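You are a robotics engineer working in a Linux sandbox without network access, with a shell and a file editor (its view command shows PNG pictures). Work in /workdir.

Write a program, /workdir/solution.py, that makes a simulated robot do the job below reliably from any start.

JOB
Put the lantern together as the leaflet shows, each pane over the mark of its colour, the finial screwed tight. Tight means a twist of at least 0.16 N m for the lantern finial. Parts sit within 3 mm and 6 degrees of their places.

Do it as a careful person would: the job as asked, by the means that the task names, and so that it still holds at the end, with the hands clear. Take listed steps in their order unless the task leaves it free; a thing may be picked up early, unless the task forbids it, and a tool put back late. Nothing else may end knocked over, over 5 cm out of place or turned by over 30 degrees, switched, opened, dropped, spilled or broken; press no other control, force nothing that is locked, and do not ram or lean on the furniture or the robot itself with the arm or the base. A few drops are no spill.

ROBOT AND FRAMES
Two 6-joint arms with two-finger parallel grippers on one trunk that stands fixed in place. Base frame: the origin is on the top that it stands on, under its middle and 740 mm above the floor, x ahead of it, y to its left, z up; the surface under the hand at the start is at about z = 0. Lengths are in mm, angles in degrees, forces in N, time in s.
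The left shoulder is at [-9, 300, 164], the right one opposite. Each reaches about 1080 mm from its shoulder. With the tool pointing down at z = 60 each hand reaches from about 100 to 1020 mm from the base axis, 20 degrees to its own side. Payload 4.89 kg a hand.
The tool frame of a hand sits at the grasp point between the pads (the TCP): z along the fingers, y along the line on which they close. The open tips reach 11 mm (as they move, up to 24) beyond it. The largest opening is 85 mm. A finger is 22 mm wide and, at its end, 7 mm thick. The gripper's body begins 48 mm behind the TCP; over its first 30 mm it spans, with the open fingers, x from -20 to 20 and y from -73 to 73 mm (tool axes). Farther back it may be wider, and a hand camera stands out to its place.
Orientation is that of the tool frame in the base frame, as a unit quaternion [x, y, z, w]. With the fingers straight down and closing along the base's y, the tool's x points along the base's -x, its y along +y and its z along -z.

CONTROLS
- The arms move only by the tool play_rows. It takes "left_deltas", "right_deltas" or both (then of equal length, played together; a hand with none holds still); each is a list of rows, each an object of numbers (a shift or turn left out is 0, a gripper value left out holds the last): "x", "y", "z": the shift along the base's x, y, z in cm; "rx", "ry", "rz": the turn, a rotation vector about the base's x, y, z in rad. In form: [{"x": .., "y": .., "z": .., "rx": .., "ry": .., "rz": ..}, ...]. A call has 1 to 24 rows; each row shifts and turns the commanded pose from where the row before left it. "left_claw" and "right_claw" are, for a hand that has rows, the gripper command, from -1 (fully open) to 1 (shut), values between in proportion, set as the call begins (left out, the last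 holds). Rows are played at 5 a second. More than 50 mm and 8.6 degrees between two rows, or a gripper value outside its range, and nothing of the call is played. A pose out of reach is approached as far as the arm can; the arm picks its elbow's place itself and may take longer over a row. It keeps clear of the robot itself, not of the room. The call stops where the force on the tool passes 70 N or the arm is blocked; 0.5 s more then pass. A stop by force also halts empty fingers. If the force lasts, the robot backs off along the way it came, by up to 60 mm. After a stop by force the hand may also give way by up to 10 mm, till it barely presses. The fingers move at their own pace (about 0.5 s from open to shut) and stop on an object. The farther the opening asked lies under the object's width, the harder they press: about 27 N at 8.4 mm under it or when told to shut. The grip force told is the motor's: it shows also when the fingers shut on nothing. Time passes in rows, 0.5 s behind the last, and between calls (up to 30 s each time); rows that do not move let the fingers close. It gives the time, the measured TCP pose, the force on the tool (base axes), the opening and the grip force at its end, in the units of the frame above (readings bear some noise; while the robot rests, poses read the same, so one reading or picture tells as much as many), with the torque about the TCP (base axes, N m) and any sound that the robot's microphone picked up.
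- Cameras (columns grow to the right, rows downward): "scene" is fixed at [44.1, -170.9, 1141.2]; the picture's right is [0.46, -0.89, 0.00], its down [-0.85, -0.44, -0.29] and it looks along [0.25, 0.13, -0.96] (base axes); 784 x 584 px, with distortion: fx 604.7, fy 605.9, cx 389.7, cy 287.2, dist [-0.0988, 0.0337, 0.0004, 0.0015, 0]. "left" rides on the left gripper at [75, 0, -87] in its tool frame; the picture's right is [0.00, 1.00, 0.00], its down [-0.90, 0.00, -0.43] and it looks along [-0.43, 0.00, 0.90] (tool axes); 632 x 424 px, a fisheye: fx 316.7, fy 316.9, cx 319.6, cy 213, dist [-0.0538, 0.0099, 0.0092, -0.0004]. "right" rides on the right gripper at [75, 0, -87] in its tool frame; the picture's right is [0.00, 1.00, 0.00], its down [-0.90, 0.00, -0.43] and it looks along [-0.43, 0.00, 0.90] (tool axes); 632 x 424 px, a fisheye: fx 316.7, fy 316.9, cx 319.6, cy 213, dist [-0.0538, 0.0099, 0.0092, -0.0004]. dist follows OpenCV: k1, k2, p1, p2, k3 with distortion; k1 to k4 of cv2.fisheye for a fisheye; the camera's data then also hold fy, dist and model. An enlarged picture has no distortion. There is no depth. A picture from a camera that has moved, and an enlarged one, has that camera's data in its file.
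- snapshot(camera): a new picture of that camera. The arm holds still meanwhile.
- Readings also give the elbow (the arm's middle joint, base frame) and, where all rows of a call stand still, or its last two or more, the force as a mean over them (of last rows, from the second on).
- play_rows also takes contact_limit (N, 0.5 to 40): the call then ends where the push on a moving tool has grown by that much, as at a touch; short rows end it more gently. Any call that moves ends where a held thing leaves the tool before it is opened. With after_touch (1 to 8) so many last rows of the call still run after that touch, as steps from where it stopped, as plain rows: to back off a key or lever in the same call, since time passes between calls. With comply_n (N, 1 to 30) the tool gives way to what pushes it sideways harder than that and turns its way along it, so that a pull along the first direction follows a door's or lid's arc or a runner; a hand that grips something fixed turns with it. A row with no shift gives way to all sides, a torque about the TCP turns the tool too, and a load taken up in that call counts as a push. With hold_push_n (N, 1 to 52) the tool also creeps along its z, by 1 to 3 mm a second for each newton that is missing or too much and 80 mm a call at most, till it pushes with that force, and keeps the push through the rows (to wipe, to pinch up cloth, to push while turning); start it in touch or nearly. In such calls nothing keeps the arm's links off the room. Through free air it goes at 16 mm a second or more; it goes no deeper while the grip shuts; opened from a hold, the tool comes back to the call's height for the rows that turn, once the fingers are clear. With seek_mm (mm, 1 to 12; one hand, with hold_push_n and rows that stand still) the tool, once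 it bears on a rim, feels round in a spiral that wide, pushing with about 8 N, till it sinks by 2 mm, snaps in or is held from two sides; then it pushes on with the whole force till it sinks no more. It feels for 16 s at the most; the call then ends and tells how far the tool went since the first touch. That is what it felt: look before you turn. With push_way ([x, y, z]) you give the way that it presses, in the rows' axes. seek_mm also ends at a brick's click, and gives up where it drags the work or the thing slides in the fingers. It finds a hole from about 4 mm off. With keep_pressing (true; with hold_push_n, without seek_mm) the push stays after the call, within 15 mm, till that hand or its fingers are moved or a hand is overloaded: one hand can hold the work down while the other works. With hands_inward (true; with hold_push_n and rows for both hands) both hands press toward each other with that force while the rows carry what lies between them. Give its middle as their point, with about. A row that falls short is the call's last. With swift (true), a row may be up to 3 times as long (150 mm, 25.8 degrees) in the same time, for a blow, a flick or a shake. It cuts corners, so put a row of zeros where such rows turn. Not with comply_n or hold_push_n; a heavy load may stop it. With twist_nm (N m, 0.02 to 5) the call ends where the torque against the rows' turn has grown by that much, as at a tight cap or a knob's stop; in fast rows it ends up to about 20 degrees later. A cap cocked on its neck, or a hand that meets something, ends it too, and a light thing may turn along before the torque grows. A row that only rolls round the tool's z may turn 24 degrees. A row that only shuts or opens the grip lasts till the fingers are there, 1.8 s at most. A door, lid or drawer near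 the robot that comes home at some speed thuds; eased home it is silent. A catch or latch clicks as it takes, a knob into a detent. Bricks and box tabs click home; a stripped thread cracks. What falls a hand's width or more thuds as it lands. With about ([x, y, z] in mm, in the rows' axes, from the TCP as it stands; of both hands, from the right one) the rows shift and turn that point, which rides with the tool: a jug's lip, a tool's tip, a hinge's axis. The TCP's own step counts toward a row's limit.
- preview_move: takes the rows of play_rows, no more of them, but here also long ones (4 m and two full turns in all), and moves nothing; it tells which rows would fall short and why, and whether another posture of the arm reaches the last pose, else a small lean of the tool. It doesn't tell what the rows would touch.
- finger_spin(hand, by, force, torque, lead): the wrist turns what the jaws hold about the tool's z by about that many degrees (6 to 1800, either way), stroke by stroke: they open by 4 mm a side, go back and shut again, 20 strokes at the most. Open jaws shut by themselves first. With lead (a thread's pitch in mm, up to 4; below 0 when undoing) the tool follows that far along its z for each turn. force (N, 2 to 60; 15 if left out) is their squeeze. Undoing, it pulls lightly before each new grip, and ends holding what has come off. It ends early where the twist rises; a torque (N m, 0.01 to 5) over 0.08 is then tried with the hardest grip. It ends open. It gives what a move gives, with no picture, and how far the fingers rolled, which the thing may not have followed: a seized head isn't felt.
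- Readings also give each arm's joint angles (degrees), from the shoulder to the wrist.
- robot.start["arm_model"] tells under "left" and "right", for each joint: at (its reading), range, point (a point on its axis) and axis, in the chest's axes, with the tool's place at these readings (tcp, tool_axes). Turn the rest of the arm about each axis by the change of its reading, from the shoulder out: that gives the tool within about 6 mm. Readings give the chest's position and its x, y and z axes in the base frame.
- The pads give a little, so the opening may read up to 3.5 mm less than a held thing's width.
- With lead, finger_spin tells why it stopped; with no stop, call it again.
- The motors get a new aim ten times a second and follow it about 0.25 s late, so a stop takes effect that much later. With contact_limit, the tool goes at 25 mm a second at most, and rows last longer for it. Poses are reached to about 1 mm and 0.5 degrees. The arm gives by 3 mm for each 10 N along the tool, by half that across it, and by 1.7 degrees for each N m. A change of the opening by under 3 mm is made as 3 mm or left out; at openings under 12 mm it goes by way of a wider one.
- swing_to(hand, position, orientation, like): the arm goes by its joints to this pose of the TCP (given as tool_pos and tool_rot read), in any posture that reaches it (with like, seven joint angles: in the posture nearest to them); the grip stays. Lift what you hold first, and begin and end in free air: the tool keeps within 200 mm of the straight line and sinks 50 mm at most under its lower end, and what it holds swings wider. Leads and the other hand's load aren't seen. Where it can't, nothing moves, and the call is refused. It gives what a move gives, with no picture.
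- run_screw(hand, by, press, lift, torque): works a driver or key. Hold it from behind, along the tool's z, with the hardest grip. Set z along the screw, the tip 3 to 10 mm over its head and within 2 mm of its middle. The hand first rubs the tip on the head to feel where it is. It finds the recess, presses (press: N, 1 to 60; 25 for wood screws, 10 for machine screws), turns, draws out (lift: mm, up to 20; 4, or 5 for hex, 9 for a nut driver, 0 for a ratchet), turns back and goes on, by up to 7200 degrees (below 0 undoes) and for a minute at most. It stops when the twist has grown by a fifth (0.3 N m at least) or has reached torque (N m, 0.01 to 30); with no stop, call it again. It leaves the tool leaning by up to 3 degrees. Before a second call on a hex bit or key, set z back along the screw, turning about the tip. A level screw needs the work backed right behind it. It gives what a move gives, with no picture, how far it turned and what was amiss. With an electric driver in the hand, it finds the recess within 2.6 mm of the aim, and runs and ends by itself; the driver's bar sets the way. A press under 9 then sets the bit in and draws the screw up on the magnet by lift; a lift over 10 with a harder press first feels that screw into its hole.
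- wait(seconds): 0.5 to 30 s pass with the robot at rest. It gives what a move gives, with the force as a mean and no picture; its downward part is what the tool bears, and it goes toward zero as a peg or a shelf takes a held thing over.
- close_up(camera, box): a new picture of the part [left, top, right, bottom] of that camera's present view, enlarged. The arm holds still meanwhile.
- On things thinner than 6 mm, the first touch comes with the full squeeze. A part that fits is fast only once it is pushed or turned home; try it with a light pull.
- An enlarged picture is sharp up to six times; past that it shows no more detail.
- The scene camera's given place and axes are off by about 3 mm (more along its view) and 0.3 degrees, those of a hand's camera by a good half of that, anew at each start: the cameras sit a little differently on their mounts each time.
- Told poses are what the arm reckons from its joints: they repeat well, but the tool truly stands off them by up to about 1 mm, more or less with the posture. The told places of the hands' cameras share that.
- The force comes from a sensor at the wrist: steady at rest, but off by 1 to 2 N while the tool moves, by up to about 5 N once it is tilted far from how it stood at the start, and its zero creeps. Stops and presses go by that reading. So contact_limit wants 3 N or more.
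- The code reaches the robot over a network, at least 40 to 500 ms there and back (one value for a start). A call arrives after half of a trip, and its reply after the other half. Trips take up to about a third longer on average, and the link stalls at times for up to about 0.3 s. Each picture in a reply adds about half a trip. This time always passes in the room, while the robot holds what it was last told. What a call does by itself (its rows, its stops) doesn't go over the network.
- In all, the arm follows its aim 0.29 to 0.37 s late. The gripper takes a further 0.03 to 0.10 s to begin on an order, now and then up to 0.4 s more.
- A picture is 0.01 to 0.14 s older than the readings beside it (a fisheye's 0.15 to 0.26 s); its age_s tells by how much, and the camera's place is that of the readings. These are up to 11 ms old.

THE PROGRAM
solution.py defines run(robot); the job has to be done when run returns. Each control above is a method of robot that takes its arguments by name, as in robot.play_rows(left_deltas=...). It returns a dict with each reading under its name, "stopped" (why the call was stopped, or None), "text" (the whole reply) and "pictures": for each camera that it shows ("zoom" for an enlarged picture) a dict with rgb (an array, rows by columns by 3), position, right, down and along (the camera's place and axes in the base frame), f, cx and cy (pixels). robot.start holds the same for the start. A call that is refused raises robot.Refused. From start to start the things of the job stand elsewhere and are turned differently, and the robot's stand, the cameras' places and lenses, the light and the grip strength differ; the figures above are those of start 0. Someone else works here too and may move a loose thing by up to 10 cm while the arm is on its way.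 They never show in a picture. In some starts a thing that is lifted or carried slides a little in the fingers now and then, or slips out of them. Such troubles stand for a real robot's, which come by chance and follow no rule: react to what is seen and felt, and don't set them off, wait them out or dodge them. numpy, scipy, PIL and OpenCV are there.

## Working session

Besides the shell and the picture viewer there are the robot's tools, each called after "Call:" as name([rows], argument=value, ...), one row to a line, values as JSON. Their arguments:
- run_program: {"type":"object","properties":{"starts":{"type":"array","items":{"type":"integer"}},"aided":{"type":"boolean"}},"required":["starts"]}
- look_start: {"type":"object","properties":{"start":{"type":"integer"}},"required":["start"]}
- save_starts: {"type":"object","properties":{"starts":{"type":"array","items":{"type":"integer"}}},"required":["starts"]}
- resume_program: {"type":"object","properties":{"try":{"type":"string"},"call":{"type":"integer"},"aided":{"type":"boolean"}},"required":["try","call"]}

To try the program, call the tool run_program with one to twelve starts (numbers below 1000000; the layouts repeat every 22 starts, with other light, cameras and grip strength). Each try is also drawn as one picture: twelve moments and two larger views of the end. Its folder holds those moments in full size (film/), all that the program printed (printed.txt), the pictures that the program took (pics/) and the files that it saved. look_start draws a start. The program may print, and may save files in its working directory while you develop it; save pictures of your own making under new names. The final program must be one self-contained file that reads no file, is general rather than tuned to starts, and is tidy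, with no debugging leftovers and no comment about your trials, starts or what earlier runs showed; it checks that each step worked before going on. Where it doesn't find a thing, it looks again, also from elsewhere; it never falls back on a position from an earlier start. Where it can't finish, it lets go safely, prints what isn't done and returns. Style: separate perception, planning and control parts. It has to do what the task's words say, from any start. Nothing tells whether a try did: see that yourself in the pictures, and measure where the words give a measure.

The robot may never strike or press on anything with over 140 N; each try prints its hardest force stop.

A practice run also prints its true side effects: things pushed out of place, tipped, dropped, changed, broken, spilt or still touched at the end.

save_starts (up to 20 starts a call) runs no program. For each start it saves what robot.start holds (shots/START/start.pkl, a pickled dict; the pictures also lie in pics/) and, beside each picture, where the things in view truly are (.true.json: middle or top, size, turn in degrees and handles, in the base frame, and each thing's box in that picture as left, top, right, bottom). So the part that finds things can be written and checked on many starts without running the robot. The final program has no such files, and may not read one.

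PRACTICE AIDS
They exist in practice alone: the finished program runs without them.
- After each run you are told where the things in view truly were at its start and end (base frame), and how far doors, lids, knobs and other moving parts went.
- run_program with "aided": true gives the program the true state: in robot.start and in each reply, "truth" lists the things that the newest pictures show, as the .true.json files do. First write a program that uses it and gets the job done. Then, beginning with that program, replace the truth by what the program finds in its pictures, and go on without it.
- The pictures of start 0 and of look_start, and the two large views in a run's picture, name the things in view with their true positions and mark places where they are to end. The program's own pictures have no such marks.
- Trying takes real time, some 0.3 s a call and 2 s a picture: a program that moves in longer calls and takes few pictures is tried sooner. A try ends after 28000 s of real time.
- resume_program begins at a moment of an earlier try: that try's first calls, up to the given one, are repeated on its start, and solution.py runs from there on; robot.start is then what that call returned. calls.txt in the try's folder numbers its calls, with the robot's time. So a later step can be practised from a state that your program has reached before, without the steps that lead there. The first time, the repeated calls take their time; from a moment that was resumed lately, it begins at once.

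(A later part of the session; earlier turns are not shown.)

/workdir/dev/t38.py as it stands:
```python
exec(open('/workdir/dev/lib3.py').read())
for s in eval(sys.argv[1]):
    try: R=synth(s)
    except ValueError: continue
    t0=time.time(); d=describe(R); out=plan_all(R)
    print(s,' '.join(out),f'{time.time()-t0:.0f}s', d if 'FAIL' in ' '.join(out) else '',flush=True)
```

```bash
cd /workdir && cat src/i_job.py
```

```text
# ============================================================================ the job: looking about

TALL_THINGS = [LEAFLET, ROOF, FRAME, RACK, RACK]
SMALL_THINGS = [DOME, CANDLE, FINIAL, CUP]
# Out and up, and how far the wrist is pitched, swung and rolled; none of them turns the shoulder.
OUTLOOKS = [(340, 450, 10, 0, 0), (400, 450, -25, 0, 0), (400, 450, 0, 0, 100), (400, 450, 0, 0, -100),
            (280, 560, -10, 25, 0), (280, 560, -10, -25, 0), (520, 400, -45, 0, 0)]
SPOTS = np.array([(x, y, 0) for y in (-280, -560, 0, 280, 560) for x in (200, 450)], float)


class Scout:
    """Takes the cameras to where they can see, and keeps the room up to date."""

    def __init__(self, eyes, mover, room):
        self.eyes, self.mover, self.room = eyes, mover, room

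    def _outlooks(self):
        """Moves both hands from one high outlook to the next, and gives what they see."""
        for out, height, pitch, swing, roll in OUTLOOKS:
            moved = []
            for side, arm in self.room.arms.items():
                pan = self.mover.hands.joints(side)[0]
                if self.mover.try_to_go(side, arm.posture(pan, out, height) + (0, 0, 0, pitch, swing, roll or pan)):
                    moved.append(side)
            yield [self.eyes.wide(side) for side in moved]

    def _looks(self, point, side=None, away=190):
        """Moves a hand, later the other one, from one viewpoint of a point to the next, and names it."""
        side = side or side_of(point)
        for hand in (side, other(side)):
            for posture in self.mover.planner().viewpoints(hand, point, away):
                if self.mover.try_to_go(hand, posture):
                    yield hand

    def _sweep(self, near=None):
        """Moves the hands all over the table, from a point outward, and gives what they see."""
        for spot in SPOTS if near is None else sorted([near, *SPOTS], key=lambda spot: np.linalg.norm(spot - near)):
            for side in itertools.islice(self._looks(spot, away=330), 2):
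                yield [self.eyes.wide(side)]

    def _gather(self, kinds, round_of_views):
        """Looks until a thing of each of the kinds has been noted; tells which are still missing."""
        missing = list(kinds)
        for views in round_of_views:
            for kind in list(missing):
                if fit := self.eyes.discover(views, kind, kind.resting(*kind.rests[0])):
                    missing.remove(kind)
                    self.room.things.append(thing := Thing(kind, fit.pose))
                    if kind is RACK:
                        self.room.things += map(Thing, PANES.values(), fit.pose @ RACK_SLOTS, [thing] * 4)
            if not missing:
                break
        return missing

    def survey(self):
        """Finds the things on the table, and how the cameras sit."""
        for side in SIDES:
            self.mover.rise(side)
        if missing := self._gather(TALL_THINGS, self._outlooks()):
            raise Stuck(f"the {missing[0].name} is not to be seen")
        self.room.outline_table()
        self.calibrate()
        for thing in self.room.all_of(RACK) + self.room.all_of(ROOF):
            self.inspect(thing, 2 if thing.kind is RACK else 1)
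        self._gather(SMALL_THINGS, self._sweep())

    def calibrate(self):
        """Calibrates each camera that is not yet, and can get over the lantern."""
        mark = next((roof for roof in self.room.all_of(ROOF) if roof.fitted), self.room.all_of(FRAME)[0])
        for side in [side for side in SIDES if side not in self.eyes.corrections]:
            fits = []
            for posture in self.mover.planner().viewpoints(side, mark.middle(), 150):
                if self.mover.try_to_go(side, posture, opening=FULL_OPENING) and (fit := self._sight(side, mark)):
                    fits = [earlier for earlier in fits if distance(earlier.pose, fit.pose) < 12] + [fit]
                if len(fits) == 3:
                    screen = self.eyes.screen([mark]) + mark.kind.core.at(fit.pose)
                    self.eyes.corrections[side], pose = calibration(fits, screen)
                    self.room.relocate(mark, pose)
                    break

    def _sight(self, side, thing):
        """Notes where a thing is, if the hand sees it from where it stands, in its place or moved."""
        fit = self.eyes.measure(side, thing)
        if not fit.good and fit.share > 0.25 and not thing.fitted:
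            fit = self.eyes.discover([self.eyes.wide(side)], thing.kind, thing.pose, self.room.group(thing))
        if not (fit and fit.good):
            return None
        fit.pose = thing.kind.nearest_alike(fit.pose, thing.pose)
        self.room.relocate(thing, fit.pose)
        if thing.kind is RACK:
            self.eyes.read_rack(fit.view, thing)
        return fit

    def inspect(self, thing, times=1):
        """Measures a thing from close above, from that many sides."""
        sights = (self._sight(side, thing) for side in itertools.islice(self._looks(thing.middle()), times + 3))
        return any(itertools.islice(filter(None, sights), times - 1, times))

    def locate(self, side, thing):
        """Measures a thing from where the hand is or, failing that, from elsewhere."""
        looks = itertools.chain([side], self._looks(thing.middle(), side))
        if any(self._sight(hand, thing) for hand in itertools.islice(looks, 6)):
            return
        if thing.kind in STEPS and not thing.fitted:
            self.room.lose(thing)
            raise Setback("it is not where it was")
        for without in () if thing.fitted else ([], self.room.group(thing)):
            for views in self._sweep(thing.middle()):
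                if fit := self.eyes.discover(views, thing.kind, thing.pose, without):
                    self.room.relocate(thing, thing.kind.nearest_alike(fit.pose, thing.pose))
                    raise Setback(f"the {thing.kind.name} is not where it was")
        raise Stuck(f"the {thing.kind.name} is not to be found")

    def find(self, kind):
        """Seeks the missing parts of a kind, in the racks and wherever one may have fallen; tells if it has all."""
        def missing():
            return len(self.room.all_of(kind)) < STEPS.count(kind)

        near, racks = self.room.lost_at, self.room.all_of(RACK) if kind in PANES.values() else []
        for rack in sorted(racks, key=lambda rack: near is not None and np.linalg.norm(rack.middle() - near)):
            if missing():
                self.inspect(rack, 3)
        sweep = self._sweep(near)
        while missing() and (views := next(sweep, None)):
            if fit := self.eyes.glimpse(views, kind):
                looks = itertools.islice(self._looks(fit.middle), 3)
                views = [self.eyes.close(side, fit.middle, max(kind.size) + 50) for side in looks]
                if fit := self.eyes.study(views, kind, fit.middle):
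                    self.room.things.append(Thing(kind, fit.pose))
        return not missing()

    def confirm(self, thing):
        """Makes sure that a part is seen to sit where it was put."""
        side = min(SIDES, key=lambda side: distance(self.mover.hands.pose(side), thing.pose))
        for hand in itertools.islice(itertools.chain([side], self._looks(thing.middle(), side)), 7):
            fit = self.eyes.confirm(hand, thing)
            *aside, up = fit.middle - thing.middle()
            if fit.good and np.hypot(*aside) < 3 and abs(up) < 3 + 2 * thing.kind.blur and lean(fit.pose) < 5:
                return
        self.room.lose(thing)
        raise Setback("it is not seen in its place")


# ============================================================================ the job: fitting the parts

ATTEMPTS = 30    # moves and setbacks for one part
FINIAL_TORQUE = 0.24
SOCKET_PLAY = 6.0    # of the shut fingers in the frame's socket
MOST_SLIDE = 23.0    # of a part between the pads
FEELING_PATTERN = [HERE] + [turn("z", bearing) @ shift(out) @ turn("z", -bearing)
                            for out, first in ((1.8, 0), (3.1, 30))
                            for bearing in first + np.array([0, 180, 120, 300, 240, 60])]


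class Fitter:
    """Takes the parts and puts them in their places."""

    def __init__(self, scout, mover, room):
        self.scout, self.mover, self.room = scout, mover, room
        self.hands, self.eyes = mover.hands, scout.eyes

    def make_room(self):
        """Drags the frame by its socket, as little as it takes, if it stands where a shoulder has to pass."""
        frame = self.room.all_of(FRAME)[0]
        for _ in range(4):
            if not (plan := self.mover.planner().frame_drag()):
                return
            hold, drag = plan
            goal = drag @ frame.pose
            with contextlib.suppress(Setback):
                with self._fingering(frame, hold) as tool:
                    if not self.mover.feel(hold.side, tool):
                        self.mover.slide(hold.side, shift(*SOCKET_PLAY * unit(drag[:3, 3])) @ drag @ tool, 1.5)
                        self.room.relocate(frame, drag @ frame.pose)
                        self.mover.slide(hold.side, drag @ tool, 1.5)
                        self.mover.slide(hold.side, hold.lift @ drag @ tool)
                self.scout.locate(hold.side, frame)
                if distance(frame.pose, goal) < SOCKET_PLAY:
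                    return

    def _draw_out(self, thing, hold, drag):
        """Presses lightly on a part and drags it over the table."""
        with self._fingering(thing, hold) as tool:
            self.room.lose(thing)
            if self.mover.feel(hold.side, shift(z=-20) @ tool):
                self.mover.wipe(hold.side, drag @ self.hands.pose(hold.side))
                self.room.lost_at += drag[:3, 3]
                self.mover.slide(hold.side, hold.lift @ drag @ tool)

    @contextlib.contextmanager
    def _fingering(self, thing, hold):
        """Begins and ends over a thing, with the fingers shut in between; gives the tool's pose at the thing."""
        pose = self._approach(thing, hold, FULL_OPENING)
        self.hands.grip(hold.side, 0)
        with self.mover.reaching(hold.side, hold.lift @ pose @ hold.grip):
            yield pose @ hold.grip
        self.hands.grip(hold.side, FULL_OPENING)

    def _approach(self, thing, hold, opening):
        """Brings a hand over a thing and measures it; gives its pose."""
        kind = thing.kind
        self.mover.go(hold, opening)
        self.scout.locate(hold.side, thing.carrier or thing)
        pose = kind.nearest_alike(thing.pose, hold.pose)
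        if thing not in self.room.all_of(kind) or distance(pose, hold.pose) > 7 or angle_between(pose, hold.pose) > 10:
            raise Setback(f"the {kind.name} is not where it was")
        self._return_to(hold)
        return pose

    def _return_to(self, hold):
        now, above = self.hands.pose(hold.side), hold.lift @ hold.pose @ hold.grip
        if distance(now, above) > 5 or angle_between(now, above) > 5:
            self.mover.go(hold)

    def fit(self, kind):
        """Moves parts of a kind until one more of them is seen to sit in the lantern."""
        earlier = self.room.fitted()
        self.room.failures.clear()
        for _ in range(ATTEMPTS):
            try:
                if self.room.fitted() == earlier:
                    self._move(kind)
                for thing in self.room.fitted() - earlier:
                    self.scout.confirm(thing)
                    return
            except Setback as setback:
                print(f"{kind.name}: {setback}")
        raise Stuck(f"the {kind.name} could not be fitted")

    def _move(self, kind):
        """Brings a part one move nearer to its seat; sets down one that is in the way or may be held askew."""
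        if self.room.load is None:
            self._take(*self._choose(kind))
        planner, load = self.mover.planner(), self.room.load
        if load.thing.kind is kind:
            hold = planner.next_hold(onward=not load.doubtful) or planner.next_hold(onward=load.doubtful)
        else:
            hold = planner.next_hold(onward=False, in_racks=False)
        if hold is None:
            raise Stuck(f"there is no place for the {load.thing.kind.name}")
        self._place(hold)

    def put_away(self):
        """Sets down what is still held."""
        for _ in range(3):
            with contextlib.suppress(Setback):
                if self.room.load and (hold := self.mover.planner().next_hold(onward=False)):
                    self._place(hold)

    def _free(self, kind):
        """Looks again at the parts of a kind that cannot be taken, and draws those on the table into the open."""
        self.mover.withdraw()
        self.room.failures.clear()
        for thing in self.room.loose(kind):
            self.scout.inspect(thing.carrier or thing)
            if not thing.carrier and (plan := self.mover.planner().part_drag(thing)):
                self._draw_out(thing, *plan)
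                raise Setback("it could not be taken where it was")

    def _choose(self, kind):
        """A part of a kind or, failing that, a pane that may keep an arm from it; and the hold to take it with."""
        self.scout.calibrate()
        found = self.scout.find(kind)
        if move := self.mover.planner().first_move(self.room.loose(kind)):
            return move
        self._free(kind)
        planner, things = self.mover.planner(), self.room.loose(kind)
        if move := planner.first_move(things) or planner.clearing_move(things):
            return move
        raise Setback("it cannot be taken where it is") if found else Stuck(f"a {kind.name} is not to be found")

    def _take(self, thing, hold):
        side, width = hold.side, span(thing.kind, hold.grip)
        pose = self._approach(thing, hold, hold.opening)
        with self.mover.reaching(side, hold.lift @ pose @ hold.grip):
            self.mover.feel(side, pose @ hold.grip)
            if distance(self.hands.pose(side), pose @ hold.grip) > 3:
                raise Setback("the fingers did not get down to it")
            if not max(1.0, width - 5) < self.hands.grip(side, 0) < width + 4:
                self.hands.grip(side, hold.opening)
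                raise Setback("the fingers did not close on it")
            error = untwist(inverse(pose @ hold.grip) @ self.hands.pose(side))
            self.room.take(side, thing, hold.grip @ twist(error * (1, 0, 1, 0, 1, 0)))

    def _grip_as_seen(self):
        """The grip on the held part; a pane that is held by its faces is seen edge-on, which tells too little."""
        load = self.room.load
        fit = load.width > 10 and self.eyes.in_hand()
        return inverse(fit.pose) @ self.hands.pose(load.side) if fit and fit.good else load.grip

    def _place(self, hold):
        load = self.room.load
        side, thing, pose = load.side, load.thing, hold.pose
        handling = HANDLING[thing.kind]
        self.mover.go(hold)
        if base := self.room.all_of(handling.base)[0] if hold.place.final else hold.place.carrier:
            on_base = inverse(base.pose) @ pose
            self.scout.locate(side, base)
            pose = base.pose @ on_base
            if distance(pose, hold.pose) > 5 or angle_between(pose, hold.pose) > 5:
                raise Setback(f"the {base.kind.name} is not where it was")
            self._return_to(hold)
        screwed = hold.place.final and thing.kind is FINIAL
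        rest, grip = shift(z=THREAD_LENGTH * screwed) @ pose, self._grip_as_seen()
        guide = handling.guide if hold.place.final else SLOT_DEPTH if base else 0.0
        with self.mover.reaching(side, hold.lift @ pose @ grip):
            self.mover.feel(side, shift(z=guide + MOST_SLIDE) @ rest @ grip)
            self._seat(side, rest, grip, guide)
            if screwed:
                self._screw()
            self.hands.grip(side, load.width + NARROW_LEEWAY)
            self.room.let_go(pose, hold.place.carrier)
        if base and not hold.place.final:
            self.scout.inspect(base, 2)
        elif not base and (load.doubtful or thing.kind is DOME and lean(pose) > 5):
            self.room.lose(thing)    # it may have toppled

    def _seat(self, side, rest, grip, guide):
        """Lowers the held part into its guide, feeling about for it where the part lands on the rim."""
        inside_guide = min(guide - 2.2, MOST_SLIDE) if guide else MOST_SLIDE
        for count, offset in enumerate(FEELING_PATTERN):
            if count:
                self.mover.hop(side, offset @ rest @ grip)
            if self.mover.sink(side, offset @ rest @ grip, guide) < inside_guide:
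                return
            if count % 6 == 0:
                grip = self._grip_as_seen()
                if (self.hands.pose(side) @ inverse(grip))[2, 3] - rest[2, 3] < inside_guide:
                    return
        self.room.load.doubtful = True
        raise Setback("it does not go home")

    def _screw(self):
        side = self.room.load.side
        for _ in range(5):
            if self.hands.spin(side, 900, FINIAL_TORQUE):
                return
        raise Stuck("the finial does not get tight")


def run(robot):
    hands, room = Hands(robot), Room(robot.start)
    mover = Mover(hands, room)
    scout = Scout(Eyes(robot, hands, room), mover, room)
    fitter = Fitter(scout, mover, room)
    to_do = list(STEPS)
    try:
        scout.survey()
        fitter.make_room()
        while to_do:
            fitter.fit(to_do[0])
            del to_do[0]
    except Exception as trouble:
        print(f"Stopped: {trouble!r}. Not fitted: {', '.join(kind.name for kind in to_do)}.")
    for tidy_up in (fitter.put_away, mover.withdraw):
            tidy_up()
```

```bash
cd /workdir && cat src/f_room.py src/b_parts.py
```

```text
# ============================================================================ planning: ways through the room

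SIDES = ("left", "right")
WALL_X = 740.0
JOINT_MARGIN = 4.0
BASE_BERTH = 99.0    # that an arm gives to the axis of the other one's base
ALL_PANS = np.arange(-170.0, 171.0, 2.0)


def other(side):
    return SIDES[1 - SIDES.index(side)]


def side_of(point):
    return SIDES[int(point[1] < 0)]


def gap_between(centres, radii, other_centres, other_radii):
    """The narrowest gap between two sets of balls."""
    squares = ((centres ** 2).sum(-1)[..., None] + (other_centres ** 2).sum(-1)[..., None, :]
               - 2 * centres @ np.swapaxes(other_centres, -1, -2))
    return (np.sqrt(np.maximum(squares, 0.0)) - radii[:, None] - other_radii).min((-1, -2))


@dataclass
class Load:
    side: str
    thing: Thing
    grip: np.ndarray
    doubtful: bool = False    # it may sit askew in the fingers

    @property
    def width(self):
        return span(self.thing.kind, self.grip)


class Room:
    """Everything that the arms have to keep clear of, and ways that do so."""

    SHOULDER, UPPER_ARM, FOREARM = 5, 12, 23    # where these end among an arm's balls

    def __init__(self, start):
        chest = np.array(start["chest position"])
        self.arms = {side: Arm(start["arm_model"][side], chest) for side in SIDES}
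        self.hands = dict.fromkeys(SIDES, hand_balls(FULL_OPENING))    # with what they carry
        self.things, self.load = [], None
        self.lost_at = None    # where a part was last known to be
        self.failures = collections.defaultdict(list)    # for each arm, postures at which something went wrong
        self.table = None    # the part of it that things were seen to stand on, once the tall ones are known
        self.trunk = (Solids.cylinder(HERE, 50, (0, 90)) + Solids.box(HERE, (-120, 64), (-31, 31), (80, 112))
                      + Solids.cylinder(shift(-20, 0, 100) @ turn("y", -12.8), 26, (0, 690))
                      + Solids.box(HERE, (-210, -60), (-70, 70), (750, 1100)))
        for arm in self.arms.values():
            foot = shift(*arm.base[:2])
            self.trunk += Solids.cylinder(foot, 76, (0, 60)) + Solids.cylinder(foot, 61, (0, 232))

    def all_of(self, kind):
        return [thing for thing in self.things if thing.kind is kind]

    def loose(self, kind):
        return [thing for thing in self.all_of(kind) if not thing.fitted]

    def fitted(self):
        return {thing for thing in self.things if thing.fitted}

    def solids(self, without=()):
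        return sum((thing.solids() for thing in self.things if thing not in without), Solids())

    def obstacles(self, without=()):
        """The things and the robot's own body."""
        return self.solids(without) + self.trunk

    def outline_table(self):
        feet = [thing.solids().rims()[:, :2] for thing in self.things] + [self.trunk.poses[self.trunk.rounds, :2, 3]]
        self.table = Delaunay(np.vstack(feet))

    def group(self, thing):
        """A thing with all that it carries or is carried by."""
        carrier = thing.carrier or thing
        return [member for member in self.things if carrier in (member, member.carrier)]

    def relocate(self, thing, pose):
        change = pose @ inverse(thing.pose)
        for member in self.group(thing):
            member.pose = change @ member.pose

    def pane_in(self, slot):
        panes = (thing for thing in self.things if thing.kind in PANES.values() and thing.carrier)
        return next((pane for pane in panes if distance(pane.pose, slot) < 22), None)

    def take(self, side, thing, grip):
        self.things.remove(thing)
        self.load, thing.carrier = Load(side, thing, grip), None
        rims = carry(inverse(grip), thing.kind.solids.rims())
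        self.hands[side] = np.vstack([hand_balls(self.load.width), np.pad(rims, ((0, 0), (0, 1)), constant_values=2)])

    def let_go(self, pose, carrier=None):
        """Notes that the hand is empty, and where it has left its load."""
        load, self.load = self.load, None
        self.hands[load.side] = hand_balls(load.width + NARROW_LEEWAY)
        load.thing.pose, load.thing.carrier = pose, carrier
        self.things.append(load.thing)

    def lose(self, thing):
        self.things.remove(thing)
        self.lost_at = thing.middle() * (1, 1, 0)

    def clearance(self, side, joints, hand=None, solids=None):
        """For each posture, the room to spare from things, the table and the robot's own body."""
        arm = self.arms[side]
        usable = ((joints > arm.limits[:, 0] + JOINT_MARGIN) & (joints < arm.limits[:, 1] - JOINT_MARGIN)).all(-1)
        usable &= (joints[..., 2] > 12) & (joints[..., 2] < 156) & (np.abs(joints[..., 4] - 90) < 68)
        spare = np.full(usable.shape, -np.inf)
        if not usable.any():
            return spare
        centres, radii = arm.balls(joints[usable], self.hands[side] if hand is None else hand)
        berths = np.r_[arm.LINK_BALLS[:, 5], np.where(radii > 40, 5.0, 1.5)[len(arm.LINK_BALLS):]]
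        from_room = np.minimum(WALL_X - centres[..., 0], centres[..., 2] + np.where(radii > 10, -2.5, 30))
        gaps = np.minimum((solids or self.solids()).distance(centres), from_room) - berths
        far = slice(self.SHOULDER, None)
        gaps[:, far] = np.minimum(gaps[:, far], self.trunk.distance(centres[:, far]) - 11)
        from_base = np.linalg.norm(centres[..., :2] - self.arms[other(side)].base[:2], axis=-1) - BASE_BERTH
        gaps = np.minimum(gaps, np.maximum(from_base, centres[..., 2] - 250))
        inner, outer = slice(self.UPPER_ARM), slice(self.FOREARM, None)
        own = gap_between(centres[:, inner], radii[inner], centres[:, outer], radii[outer])
        spare[usable] = np.minimum((gaps - radii).min(1), own - 28)
        return spare

    def from_other(self, side, joints, other_joints):
        """For each posture, the room to spare from the other arm in the given posture."""
        return gap_between(*self.arms[side].balls(joints, self.hands[side]),
                           *self.arms[other(side)].balls(other_joints, self.hands[other(side)])) - 25

    def shoulder_gaps(self, side, pans, solids):
        """For each angle of the first joint, the room between the shoulder and the solids."""
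        centres, radii = self.arms[side].balls(np.outer(pans, np.eye(6)[0]), self.hands[side])
        return (solids.distance(centres[:, :self.SHOULDER]) - radii[:self.SHOULDER]).min(1)

    def shoulder_room(self, solids, sides=SIDES):
        """The room that the solids leave to the shoulders, however these turn."""
        return min(self.shoulder_gaps(side, ALL_PANS, solids).min() for side in sides)

    def pans(self, side, now):
        """The range that the first joint can turn through before the shoulder meets a thing."""
        if self.table is None:
            return now, now
        gaps = self.shoulder_gaps(side, np.r_[now, ALL_PANS], self.solids())
        blocked = ALL_PANS[gaps[1:] < min(gaps[0], 0.0)]
        return blocked[blocked < now].max(initial=-160.0) + 2, blocked[blocked > now].min(initial=160.0) - 2

    def _swing(self, side, start, goal):
        """The postures along a move by the joints, at most one row apart."""
        poses = self.arms[side].poses(np.linspace(start, goal, 21))
        rows = np.maximum(distance(poses[:-1], poses[1:]) / 40, angle_between(poses[:-1], poses[1:]) / 7.4) + 1e-6
        along = np.r_[0.0, np.cumsum(rows)]
        share = np.interp(np.linspace(0, along[-1], int(np.ceil(along[-1])) + 1), along, np.linspace(0, 1, 21))
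        return start + share[:, None] * (goal - start)

    def _detours(self, side, start, goal):
        """Lists of postures to pass between two others, the short ways first."""
        arm = self.arms[side]
        ends = arm.poses(np.array([start, goal]))
        yield []
        for height in ends[:, 2, 3].max() + np.array([0, 40, 90, 160, 250]):
            raised = ends.copy()
            raised[:, 2, 3] = height
            yield list(arm.joints(raised))
        for height, out in itertools.product((330, 450, 580), (400, 280, 560)):
            raised = ends.copy()
            raised[:, 2, 3] = np.maximum(np.minimum(raised[:, 2, 3] + 100, height), raised[:, 2, 3])
            first, last = arm.joints(raised)
            drawn_in = arm.posture(0, out, height)
            yield [first] + [np.r_[end[0], drawn_in[1:5], end[5]] for end in (first, last)] + [last]
            yield [np.r_[end[0], drawn_in[1:5], end[5]] for end in (start, goal)]

    def route(self, side, start, goal, other_joints):
        """Postures that lead from start to goal clear of everything, or None."""
        def spare(joints):
            return np.minimum(self.clearance(side, joints, solids=solids), self.from_other(side, joints, other_joints))

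        solids = self.solids()
        at_start, at_goal = spare(np.array([start, goal]))
        if not at_goal > min(at_start - 2, 0):
            return None
        fallback = None
        for vias in self._detours(side, start, goal):
            corners = [start, *vias, goal]
            if np.isnan(corners).any():
                continue
            way = np.concatenate([self._swing(side, a, b)[1:] for a, b in zip(corners, corners[1:])
                                  if np.abs(a - b).max() > 0.2] or [goal[None]])
            fine = np.stack([(np.vstack([start, way[:-1]]) + way) / 2, way], 1).reshape(-1, 6)
            count = np.arange(len(fine))
            room = spare(fine)
            if (room > np.minimum(20, np.minimum(at_start + 3 * count, at_goal + 3 * count[::-1]) - 2)).all():
                return way
            merit = np.minimum(room, 20).mean()
            if room.min() > min(at_start, at_goal, 2) - 2 and (fallback is None or merit > fallback[0] + 1):
                fallback = merit, way
        return fallback and fallback[1]


# ============================================================================ the parts

PANE_COLOURS = ("red", "yellow", "green", "blue")    # the leaflet's order
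MARK_COLOURS = ("green", "blue", "red", "yellow") * 2    # anticlockwise from the frame's x axis
HERE = shift()


@dataclass(eq=False)
class Kind:
    """A kind of thing, in its own frame: the origin under its middle, z up as it is fitted."""
    name: str
    size: tuple    # width, height
    edges: Edges
    paint: dict    # colour: points that show it
    solids: Solids
    core: Solids = field(default_factory=Solids)    # what hides its own edges
    period: float = 0.0    # the turn about z after which it looks the same; 0 for turned parts
    rests: tuple = ((0, 0),)    # its pitch and its spin where it rests by itself, the usual way first
    tumbles: tuple = tuple((pitch, 0) for pitch in range(0, 181, 18))    # the same after a fall, against things
    blur: float = 0.35    # how far off its edges may show
    tint: float = np.inf    # how far below its top it shows its colour from above

    def resting(self, pitch, spin):
        """Its pose on the table with its middle over the origin, spun about its axis and tipped over."""
        tipped = turn("y", pitch) @ turn("z", spin) @ shift(z=-self.size[1] / 2)
        return shift(z=-carry(tipped, self.edges.points)[:, 2].min() if pitch else self.size[1] / 2) @ tipped

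    def stances(self, poses):
        """The poses with their middles over the origin, each turned all round in steps small enough for a search."""
        step = min(10.0, 700 / max(self.size)) if self.period != 360 else 5.0
        return np.array([turn("z", yaw) @ shift(*-self.middle(pose)[:2]) @ pose for pose in poses
                         for yaw in np.arange(0, 360 if 5 < lean(pose) < 175 else self.period or 1, step)])

    def alike(self, pose):
        """The poses in which it rests and looks just as it does in this one."""
        if not self.period and 8 < lean(pose) < 172:
            return (shift(*pose[:3, 3]) @ turn("z", heading(pose, 2)) @ turn("y", lean(pose)))[None]
        ends = [HERE, shift(z=self.size[1]) @ turn("y", 180)] if self in PANES.values() else [HERE]
        return np.array([pose @ end @ turn("z", yaw) for end in ends for yaw in np.arange(0, 360, self.period or 15)])

    def nearest_alike(self, pose, wanted):
        poses = self.alike(pose)
        return poses[angle_between(poses, wanted).argmin()]

    def middle(self, pose):
        return carry(pose, [(0, 0, self.size[1] / 2)])[0]


def inside(radius, low, high):
    """Points spread through an upright cylinder."""
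    around = np.radians(np.arange(0, 360, 60))
    return np.array([(radius * np.cos(a + z), radius * np.sin(a + z), z)
                     for z in np.linspace(low, high, 4) for a in around])


def disc(along, across):
    around = np.radians(np.arange(0, 360, 15))
    return Edges.marking(np.stack([along * np.cos(around), across * np.sin(around), 0 * around], -1))


def rectangle(x, y, spacing=1.5):
    return Edges.marking([(x[0], y[0], 0), (x[1], y[0], 0), (x[1], y[1], 0), (x[0], y[1], 0)], spacing)


def stack(*tiers):
    """Upright cylinders, each given by its radius and its top."""
    return together(Solids.cylinder(HERE, radius, (0, top)) for radius, top in tiers)


def frame_kind():
    posts = eightfold(together(Solids.box(HERE, (57, 67), lips, (24, 116)) for lips in ((16, 27), (-27, -16))))
    spots = spread((41, 51), (-9, 0, 9), [24])
    paint = {colour: np.vstack([carry(turn("z", 45 * k + half), spots) for half in (0, 180)])
             for k, colour in enumerate(MARK_COLOURS[:4])}
    marks = eightfold(rectangle((37, 55), (-15, 15)).at(shift(z=24)))
    return Kind("frame", (160, 116), marks, paint, posts + stack((84, 23), (22.8, 33)), posts, 180)


def roof_kind():
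    dots = eightfold(disc(1.95, 2.5).at(shift(52.7, 0, 27.7) @ turn("y", 35.4)))
    edges = Edges.lathe([(72.8, 13.2), (20.7, 50.2)], 8) + dots * 2 + Edges.lathe([(20, 52), (20, 75)])
    paint = np.vstack([inside(30, 15, 40), inside(58, 12, 16)])
    return Kind("roof", (150, 121), edges, {"brass": paint},
                stack((79, 25), (61, 38), (41, 50), (20, 75), (4, 121)), stack((19, 74)), 45,
                tumbles=((0, 0), *itertools.product((12, 24), (0, 15, 30))))


def leaflet_kind():
    sheet, across = shift(0, -96.3, 0) @ turn("x", 60.5), (-217, 217)
    paint = carry(sheet, spread(np.linspace(-200, 200, 11), np.linspace(10, 295, 8), [0]))
    solids = (Solids.box(sheet, across, (0, 308), (-4, 6)) + Solids.box(HERE, across, (50, 102), (0, 270))
              + Solids.box(HERE, across, (-25, 50), (0, 125)))
    edges = rectangle((-210.7, 210.7), (0, 305), 8).at(sheet)
    return Kind("leaflet", (420, 265), edges, {"paper": paint}, solids, period=360)


def rack_kind():
    bars = together(rectangle((-34, 34), bar) for bar in ((-92, -75), (-69, -27), (-21, 21), (27, 69), (75, 92)))
    paint = spread((-28, 0, 28), (-84, -58, -38, -10, 10, 38, 58, 84), [28])
    return Kind("rack", (184, 28), bars.at(shift(z=28)), {"wood": paint},
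                Solids.box(HERE, (-34, 34), (-92, 92), (0, 28)), period=180)


def pane_kind(colour):
    edges = Edges.block(20, 2, 91)
    across = np.abs(edges.vectors[:, 1]) > 0
    return Kind(f"{colour} pane", (40, 91), edges[~across] + edges[across] * 5,
                {colour: spread((-19.5, -15, -5, 5, 15, 19.5), [0], (0, 0.5, 11, 28, 45, 63, 80, 90.5, 91))},
                Solids.box(HERE, (-20, 20), (-2, 2), (0, 91)), period=180, rests=((0, 0), (90, 0), (90, 90)),
                tumbles=((0, 0), *itertools.product((45, 70, 90), (0, 45, 70, 90, 110, 135))), tint=13)


def dome_kind():
    radii = (12.5, 18.3, 22.2, 24.6, 25.6, 25.7, 24.8, 22.8, 20.0, 16.9, 13.6, 10.0)
    skin = Edges.lathe(zip(radii, np.linspace(0, 34, len(radii))))
    holes = disc(4.55, 4.55).at(shift(z=34)) + disc(5.8, 5.8).at(turn("y", 180))
    return Kind("dome", (50, 34), skin[~skin.sharp] + holes * 3, {"copper": inside(13, 8, 22)},
                stack((25.5, 24), (17, 34)), rests=((0, 0), (70, 0), (180, 0)), blur=0.7)


FRAME, ROOF, LEAFLET, RACK, DOME = frame_kind(), roof_kind(), leaflet_kind(), rack_kind(), dome_kind()
PANES = {colour: pane_kind(colour) for colour in PANE_COLOURS}
CUP = Kind("cup", (36, 30), Edges.lathe([(17, 0), (18, 1), (18, 30), (14.8, 30)]), {"grey": inside(10, 8, 28)},
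           stack((18, 30)), rests=((0, 0), (90, 0), (180, 0)))
CANDLE = Kind("candle", (26, 71), Edges.lathe([(12, 0), (13, 1), (13, 68), (3, 71), (0.7, 71), (0.7, 75)]),
              {"wax": inside(7, 20, 66)}, stack((13, 70)), Solids.cylinder(HERE, 12, (1, 67)), rests=((0, 0), (90, 0)))
FINIAL = Kind("finial", (26, 39.5), Edges.lathe([(12.4, 0), (13, 1.2), (13, 16), (6, 21.5), (8, 28.5), (0.3, 39.5)]),
              {"brass": np.vstack([inside(6, 4, 13), inside(2, 20, 30)])}, stack((13, 18), (8, 39.5)),
              Solids.cylinder(HERE, 12, (1, 16)) + Solids.cylinder(HERE, 5, (16, 31)),
              rests=((90, 0), (0, 0), (116, 0)))
RACK_SLOTS = np.array([shift(0, y, 12) for y in (-72, -24, 24, 72)])
STEPS = [CUP, CANDLE, *(PANES[colour] for colour in PANE_COLOURS for _ in range(2)), ROOF, DOME, FINIAL]


@dataclass
class Handling:
    """How a part is held, and where it belongs."""
    pinch: float    # the height at which the pads take it
    width: float    # its width there
    base: Kind    # what it is fitted to
    seat: float    # its height on that
    guide: float    # how far above that it enters its guide
    tilt: float    # how far the hand may lean when fitting it
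    slant: float = 50.0    # how far it may lean elsewhere


HANDLING = {CUP: Handling(23, 36, FRAME, 24, 10, 15), CANDLE: Handling(54, 26, FRAME, 29.5, 24.5, 30),
            ROOF: Handling(66, 40, FRAME, 107, 9, 30), DOME: Handling(14, 49, ROOF, 75, 46, 30, 60),
            FINIAL: Handling(12, 26, ROOF, 108.7, 4.8, 0), FRAME: Handling(27, 0, None, 0, 0, 0),
            **dict.fromkeys(PANES.values(), Handling(81, 4, FRAME, 24, 92, 15))}
GROOVE_APOTHEM, SLOT_DEPTH = 62.0, 16.0
THREAD_PITCH, THREAD_LENGTH = 1.25, 7.5


def by_edges(kind, grip):
    """Whether a grip, the tool's pose in the part's frame, has a pane by its long edges."""
    return kind in PANES.values() and abs(grip[0, 1]) > 0.7


def span(kind, grip):
    """How wide a part is between the pads."""
    return kind.size[0] if by_edges(kind, grip) else HANDLING[kind].width


@dataclass(eq=False)
class Thing:
    kind: Kind
    pose: np.ndarray
    carrier: "Thing" = None    # the frame or the rack that it is in
    votes: collections.Counter = field(default_factory=collections.Counter)    # for a pane, what it has looked like

    @property
    def fitted(self):
        return self.carrier is not None and self.carrier.kind is FRAME

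    def solids(self):
        return self.kind.solids.at(self.pose)

    def middle(self):
        return self.kind.middle(self.pose)
```

```bash
cd /workdir && pkill -f dev/t38.py; cat src/g_plan.py
```

```text
# ============================================================================ planning: grips and moves

GRIP_TILTS = (0, 15, 30, 40, 45, 50, 60, 75, 90, 105, 120, 135, 180)    # of the hand against the part's axis
EDGE_TILTS = (40, 50, 70, 90)
NARROW_LEEWAY, WIDE_LEEWAY = 9.0, 26.0    # how much wider than a part the fingers open: at least, and at most
HALF_FINGER = 11.0


def grips(kind):
    """The ways to hold a part, as poses of the tool in the part's frame."""
    handling = HANDLING[kind]
    for tilt, flip in itertools.product(GRIP_TILTS, (0, 180)):
        pinch = (kind.size[1] - handling.pinch if tilt > 120 and kind is CUP else handling.pinch) * UP
        slants = {pitch: np.radians(pitch - tilt) for pitch, _ in kind.rests if abs(pitch - tilt) <= handling.slant}
        depths = [(carry(kind.resting(pitch, 0), [pinch])[0, 2] - 2 - HALF_FINGER * abs(np.sin(slant))) / np.cos(slant)
                  for pitch, slant in slants.items()]
        if depths:
            yield (shift(*pinch) @ turn("y", -tilt) @ FINGERS_DOWN @ turn("z", flip)
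                   @ shift(z=min(*depths, 10.0) - finger_reach(handling.width)))
    for tilt, flip in itertools.product(EDGE_TILTS, (0, 180)) if kind in PANES.values() else ():
        corner = turn("z", -90) @ shift(3.5, 0, 75)    # of the finger tips: a little beyond the pane's far face
        yield (corner @ turn("y", -tilt) @ shift(-HALF_FINGER) @ FINGERS_DOWN @ turn("z", flip)
               @ shift(z=-finger_reach(kind.size[0])))


@dataclass(eq=False)
class Place:
    """Where a thing may rest, in any of several poses."""
    poses: np.ndarray
    carrier: Thing = None
    cost: float = 0.0

    @property
    def final(self):
        return self.carrier is not None and self.carrier.kind is FRAME


@dataclass(eq=False)
class Hold:
    """How a hand holds a thing at a place, and the straight way out from there."""
    side: str
    grip: np.ndarray
    place: Place
    pose: np.ndarray
    lift: np.ndarray
    postures: np.ndarray
    opening: float
    cost: float


class Planner:
    """Plans for the room and the arms as they are at one moment."""

    def __init__(self, room, postures):
        self.room, self.postures = room, postures
        self.pans = {side: room.pans(side, postures[side][0]) for side in SIDES}
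        self.parkings = functools.cache(self._parkings)

    def _parkings(self, side):
        """Postures in which an arm can wait: the present one, then others from its own side inward."""
        now, (low, high) = self.postures[side], self.pans[side]
        low, high = min(max(low, -75), high), max(min(high, 75), low)
        options = np.array([self.room.arms[side].posture(pan, out, height)
                            for pan in np.linspace(low, high, int((high - low) / 15) + 2)
                            for out, height in ((380, 380), (270, 520), (460, 640), (180, 640))])
        options[:, 5] = np.clip(now[5], -90, 90)
        return [now, *options[self.room.clearance(side, options) > 0]]

    def homes(self, side):
        """Postures to withdraw to, the best first."""
        return sorted(self.parkings(side)[1:], key=lambda parking: np.abs(parking - (-20, -15, 98, 0, 0, 0))[:3].sum())

    def other_can_yield(self, side, postures):
        return any(self.room.from_other(side, postures, parking).min() > 0 for parking in self.parkings(other(side)))

    def journey(self, side, goal, onward=()):
        """A way for the other arm to step aside, and one to the goal, from which the onward postures are free."""
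        here, (there, *parkings) = self.postures[side], self.parkings(other(side))
        needed, passed = np.vstack([goal, *onward]), np.linspace(here, goal, 12)

        def merit(parking):
            spare = [min(self.room.from_other(side, postures, parking).min(), 150) for postures in (needed, passed)]
            return sum(spare) - 0.2 * np.abs(parking - there).max()

        for parking in [there, *sorted(parkings, key=merit, reverse=True)[:10]]:
            if self.room.from_other(side, needed, parking).min() > 0:
                way = self.room.route(side, here, goal, parking)
                if way is not None:
                    aside = way[:0] if parking is there else self.room.route(other(side), there, parking, here)
                    if aside is not None:
                        return aside, way
        return None

    def _reachable(self, side, postures, hand=None, solids=None):
        low, high = self.pans[side]
        failures = sum(np.abs(postures - failure).max(-1, keepdims=True) < 10 for failure in self.room.failures[side])
        within = (postures[..., :1] >= low) & (postures[..., :1] <= high) & (failures < 2)
        return self.room.clearance(side, np.where(within, postures, np.nan), hand, solids)

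    def viewpoints(self, side, point, away):
        """Postures that show the point to a hand from that far away, each unlike the ones before."""
        load = self.room.load
        back = shift(-100 if load and load.side == side and load.thing.kind is ROOF else 0, 0, -away)
        for slant in (0, 30, 55):
            tools = np.array([shift(*point) @ turn("z", yaw) @ turn("y", slant) @ FINGERS_DOWN @ turn("z", roll) @ back
                              for yaw in range(0, 360, 30) for roll in ((0, 90, 180, 270) if slant else (0,))])
            postures = self.room.arms[side].joints(tools)
            usable = [k for k in np.flatnonzero(self._reachable(side, postures) > 0)
                      if self.other_can_yield(side, postures[[k]])]
            chosen = sorted(usable, key=lambda k: np.abs(postures[k] - self.postures[side]).max())[:1]
            while len(chosen) < min(3, len(usable)):
                chosen.append(max(usable, key=lambda k: angle_between(tools[chosen], tools[k]).min()))
            yield from postures[chosen]

    def hold(self, thing, place, side, grip):
        """The best way for a hand to have the thing at a place with that grip, or None."""
        kind, handling, arm = thing.kind, HANDLING[thing.kind], self.room.arms[side]
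        poses = place.poses[180 - lean(place.poses @ grip) < (handling.tilt if place.final else handling.slant) + 4]
        if not len(poses):
            return None
        tools, width = poses @ grip, span(kind, grip)
        solids, body = self.room.solids(without=[thing]), kind.solids.at(poses[0])
        around = self.room.solids(without=[thing, *self.room.all_of(LEAFLET)])
        top = (around if place.final else around + body).top(kind.middle(poses[0]), 110)
        lifts = np.tile(max(70.0, top + 22 - body.rims()[:, 2].min()) * UP, (len(poses), 1))
        if lean(tools).min() < 175 and not place.final and not by_edges(kind, grip):
            lifts = np.vstack([lifts, tools[:, :3, 2] * lifts[:, 2:] / tools[:, 2:3, 2]])
            poses, tools = np.vstack([poses, poses]), np.vstack([tools, tools])
        lines = shifts_by(np.linspace(0 * lifts, lifts, 4)) @ tools
        postures, hand = arm.joints(lines), hand_balls(width + NARROW_LEEWAY)
        hand[:, 2] -= 4 * by_edges(kind, grip)    # there the tips may touch what the pane lies on
        spare = self._reachable(side, postures, hand, solids).min(0)
        openings = width + np.clip(NARROW_LEEWAY + 2 * spare - 4, NARROW_LEEWAY, WIDE_LEEWAY)
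        holds = []
        for k in np.flatnonzero((spare > 0) & (np.ptp(postures[..., 5], axis=0) < 90)):
            hidden = not place.final and solids.hide(kind.middle(poses[k])[None], carry(lines[-1, k], [HAND_CAMERA]))[0]
            slant, across, aslant = 180 - lean(tools[k]), max(0.0, -arm.side * tools[k, 1, 3]), np.hypot(*lifts[k, :2])
            strain, travel = arm.strain(postures[:, k]).max(), np.abs(postures[-1, k] - self.postures[side]).max()
            cost = 0.6 * slant + across / 30 + aslant / 40 + 15 * hidden - min(spare[k], 18) + 15 * strain + travel / 60
            holds.append(Hold(side, grip, place, poses[k], shift(*lifts[k]), postures[:, k], openings[k], cost))
        holds.sort(key=lambda hold: hold.cost)
        return next((hold for hold in holds if self.other_can_yield(side, hold.postures)), None)

    def _open_spots(self, thing):
        """Points on the table with room for a part, and what each costs; the cheapest first."""
        points = spread(np.arange(150, 700, 20), np.arange(-700, 700, 20), [15])
        points = points[self.room.table.find_simplex(points[:, :2]) >= 0]
        free = np.minimum(self.room.obstacles(without=[thing]).distance(points) - max(thing.kind.size) / 2, 100)
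        from_bases = np.array([np.linalg.norm(points[:, :2] - arm.base[:2], axis=1) for arm in self.room.arms.values()])
        from_thing = np.linalg.norm(points - thing.middle(), axis=1)
        costs = (100 - free) / 4 + np.abs(from_bases - 480).min(0) / 20 + from_thing / 60
        order = [k for k in costs.argsort() if free[k] >= 25]
        return points[order], costs[order]

    def _first_drag(self, thing, height, tilts, drags):
        """A hold with the finger tips at a height on a thing, and the first drag that it can follow; or None."""
        along = heading(thing.pose, np.abs(thing.pose[2, :3]).argmin())
        tips = inverse(thing.pose) @ shift(*thing.middle()[:2], height) @ turn("z", along)
        options = [tips @ turn("z", yaw) @ turn("y", tilt) @ shift(-HALF_FINGER * np.sign(tilt)) @ FINGERS_DOWN
                   @ shift(z=-finger_reach(0)) for yaw in range(0, 360, 45) for tilt in tilts]
        holds = [self.hold(thing, Place(thing.pose[None]), side, grip) for side in SIDES for grip in options]
        for drag, hold in itertools.product(drags, sorted(filter(None, holds), key=lambda hold: hold.cost)[:6]):
            if self.hold(thing, Place((drag @ thing.pose)[None]), hold.side, hold.grip):
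                return hold, drag
        return None

    def frame_drag(self):
        """If the lantern would block a shoulder: a hold in the frame's socket, and the shortest drag that clears it."""
        frame = self.room.all_of(FRAME)[0]
        others = self.room.obstacles(without=[frame])
        drags = [shift(length * np.cos(bearing), length * np.sin(bearing))
                 for length in range(10, 50, 5) for bearing in np.radians(range(0, 360, 10))]
        for body in (frame.solids() + ROOF.solids.at(frame.pose @ shift(z=HANDLING[ROOF].seat)), frame.solids()):
            if self.room.shoulder_room(body) > 0:
                return None
            clearing = [drag for drag in drags if self.room.shoulder_room(body.at(drag)) > 6
                        and others.distance(frame.solids().at(drag).rims()).min() > 12]
            if plan := self._first_drag(frame, HANDLING[FRAME].pinch, (0,), clearing):
                return plan
        return None

    def part_drag(self, thing):
        """For a part that cannot be taken where it lies: a hold on top of it, and a drag into the open; or None."""
        others, outline = self.room.obstacles(without=[thing]), carry(thing.pose, thing.kind.edges.points[::9])
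        least = min(others.distance(outline).min(), 5) - 2
        ways = (self._open_spots(thing)[0] - thing.middle()) * (1, 1, 0)
        drags = [shift(*way) for way in ways if 30 < np.linalg.norm(way) < 160
                 and others.distance(outline + np.linspace(0, way, 12)[:, None]).min() > least]
        return self._first_drag(thing, outline[:, 2].max(), (0, -25, 25, -45, 45), drags)

    def seats(self, kind):
        """The free places for a part in the lantern."""
        handling, frame = HANDLING[kind], self.room.all_of(FRAME)[0]
        base = self.room.all_of(handling.base)[0].pose @ shift(z=handling.seat)
        if kind not in PANES.values():
            return [Place(kind.alike(base), frame)]
        grooves = [base @ turn("z", 45 * k) @ shift(GROOVE_APOTHEM) @ turn("z", 90)
                   for k, colour in enumerate(MARK_COLOURS) if PANES[colour] is kind]
        return [Place(kind.alike(groove), frame) for groove in grooves if not self.room.pane_in(groove)]

    def stopovers(self, thing, in_racks=True):
        """Places where a part can be set down, to be taken anew in another way or by the other hand."""
        kind = thing.kind
        stances = [turn("z", yaw) @ kind.resting(pitch, spin)
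                   for pitch, spin in kind.rests if 0 < pitch <= 90 for yaw in range(0, int(kind.period) or 360, 30)]
        places = []
        if kind not in PANES.values():
            stances.insert(0, HERE)
        elif in_racks:
            places += [Place(kind.alike(slot), rack) for rack in self.room.all_of(RACK)
                       for slot in rack.pose @ RACK_SLOTS if not self.room.pane_in(slot)]
        spots = []
        for point, cost in zip(*self._open_spots(thing)):
            if len(spots) < 8 and all(np.linalg.norm(point - spot) >= 90 for spot in spots):
                spots.append(point)
                places += [Place(kind.alike(shift(*point[:2]) @ stance), cost=cost) for stance in stances]
        return places

    def _mover(self, thing):
        """A function that gives the cheapest single move of the thing from a place to one of some others."""
        options = list(grips(thing.kind))
        hold = functools.cache(lambda place, side, k: self.hold(thing, place, side, options[k]))

        def cheapest(origin, targets):
            moves = [(source.cost + target.cost + place.cost, source)
                     for side in SIDES for k in range(len(options)) for place in targets
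                     if (target := hold(place, side, k)) and (source := hold(origin, side, k))]
            return min(moves, key=lambda move: move[0], default=None)
        return cheapest

    def _stages(self, thing, cheapest):
        """The seats, then the places one move away from those, and so on."""
        stage, rest = self.seats(thing.kind), None
        while stage:
            yield stage
            rest = self.stopovers(thing) if rest is None else rest
            moves = {place: move for place in rest if (move := cheapest(place, stage))}
            for place, move in moves.items():
                place.cost += move[0]
            rest = [place for place in rest if place not in moves]
            stage = sorted(moves, key=lambda place: place.cost)

    def first_move(self, things):
        """The thing that takes the fewest moves to fit, and the hold for the first of them; or None."""
        movers = [self._mover(thing) for thing in things]
        origins = [Place(thing.kind.alike(thing.pose)) for thing in things]
        for stages in itertools.zip_longest(*map(self._stages, things, movers), fillvalue=[]):
            moves = [(move[0], thing, move[1])
                     for thing, cheapest, origin, stage in zip(things, movers, origins, stages)
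                     if (move := cheapest(origin, stage))]
            if moves:
                return min(moves, key=lambda move: move[0])[1:]
        return None

    def clearing_move(self, things):
        """A pane that blocks a shoulder on the side of the things, and a hold to lay it on the table with; or None."""
        sides = {side_of(thing.middle()) for thing in things} or SIDES
        panes = [pane for kind in PANES.values() for pane in self.room.loose(kind)]
        for pane in sorted(panes, key=lambda pane: abs(pane.middle()[1])):
            if self.room.shoulder_room(pane.solids(), sides) < 0:
                if move := self._mover(pane)(Place(pane.kind.alike(pane.pose)), self.stopovers(pane, in_racks=False)):
                    return pane, move[1]
        return None

    def next_hold(self, onward=True, in_racks=True):
        """Where best to bring the thing in the hand: on towards its seat, or just down; or None."""
        load = self.room.load
        stages = self._stages(load.thing, self._mover(load.thing)) if onward else [self.stopovers(load.thing, in_racks)]
        for stage in stages:
            holds = [hold for place in stage if (hold := self.hold(load.thing, place, load.side, load.grip))]
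            if holds:
                return min(holds, key=lambda hold: hold.cost + hold.place.cost)
        return None
```

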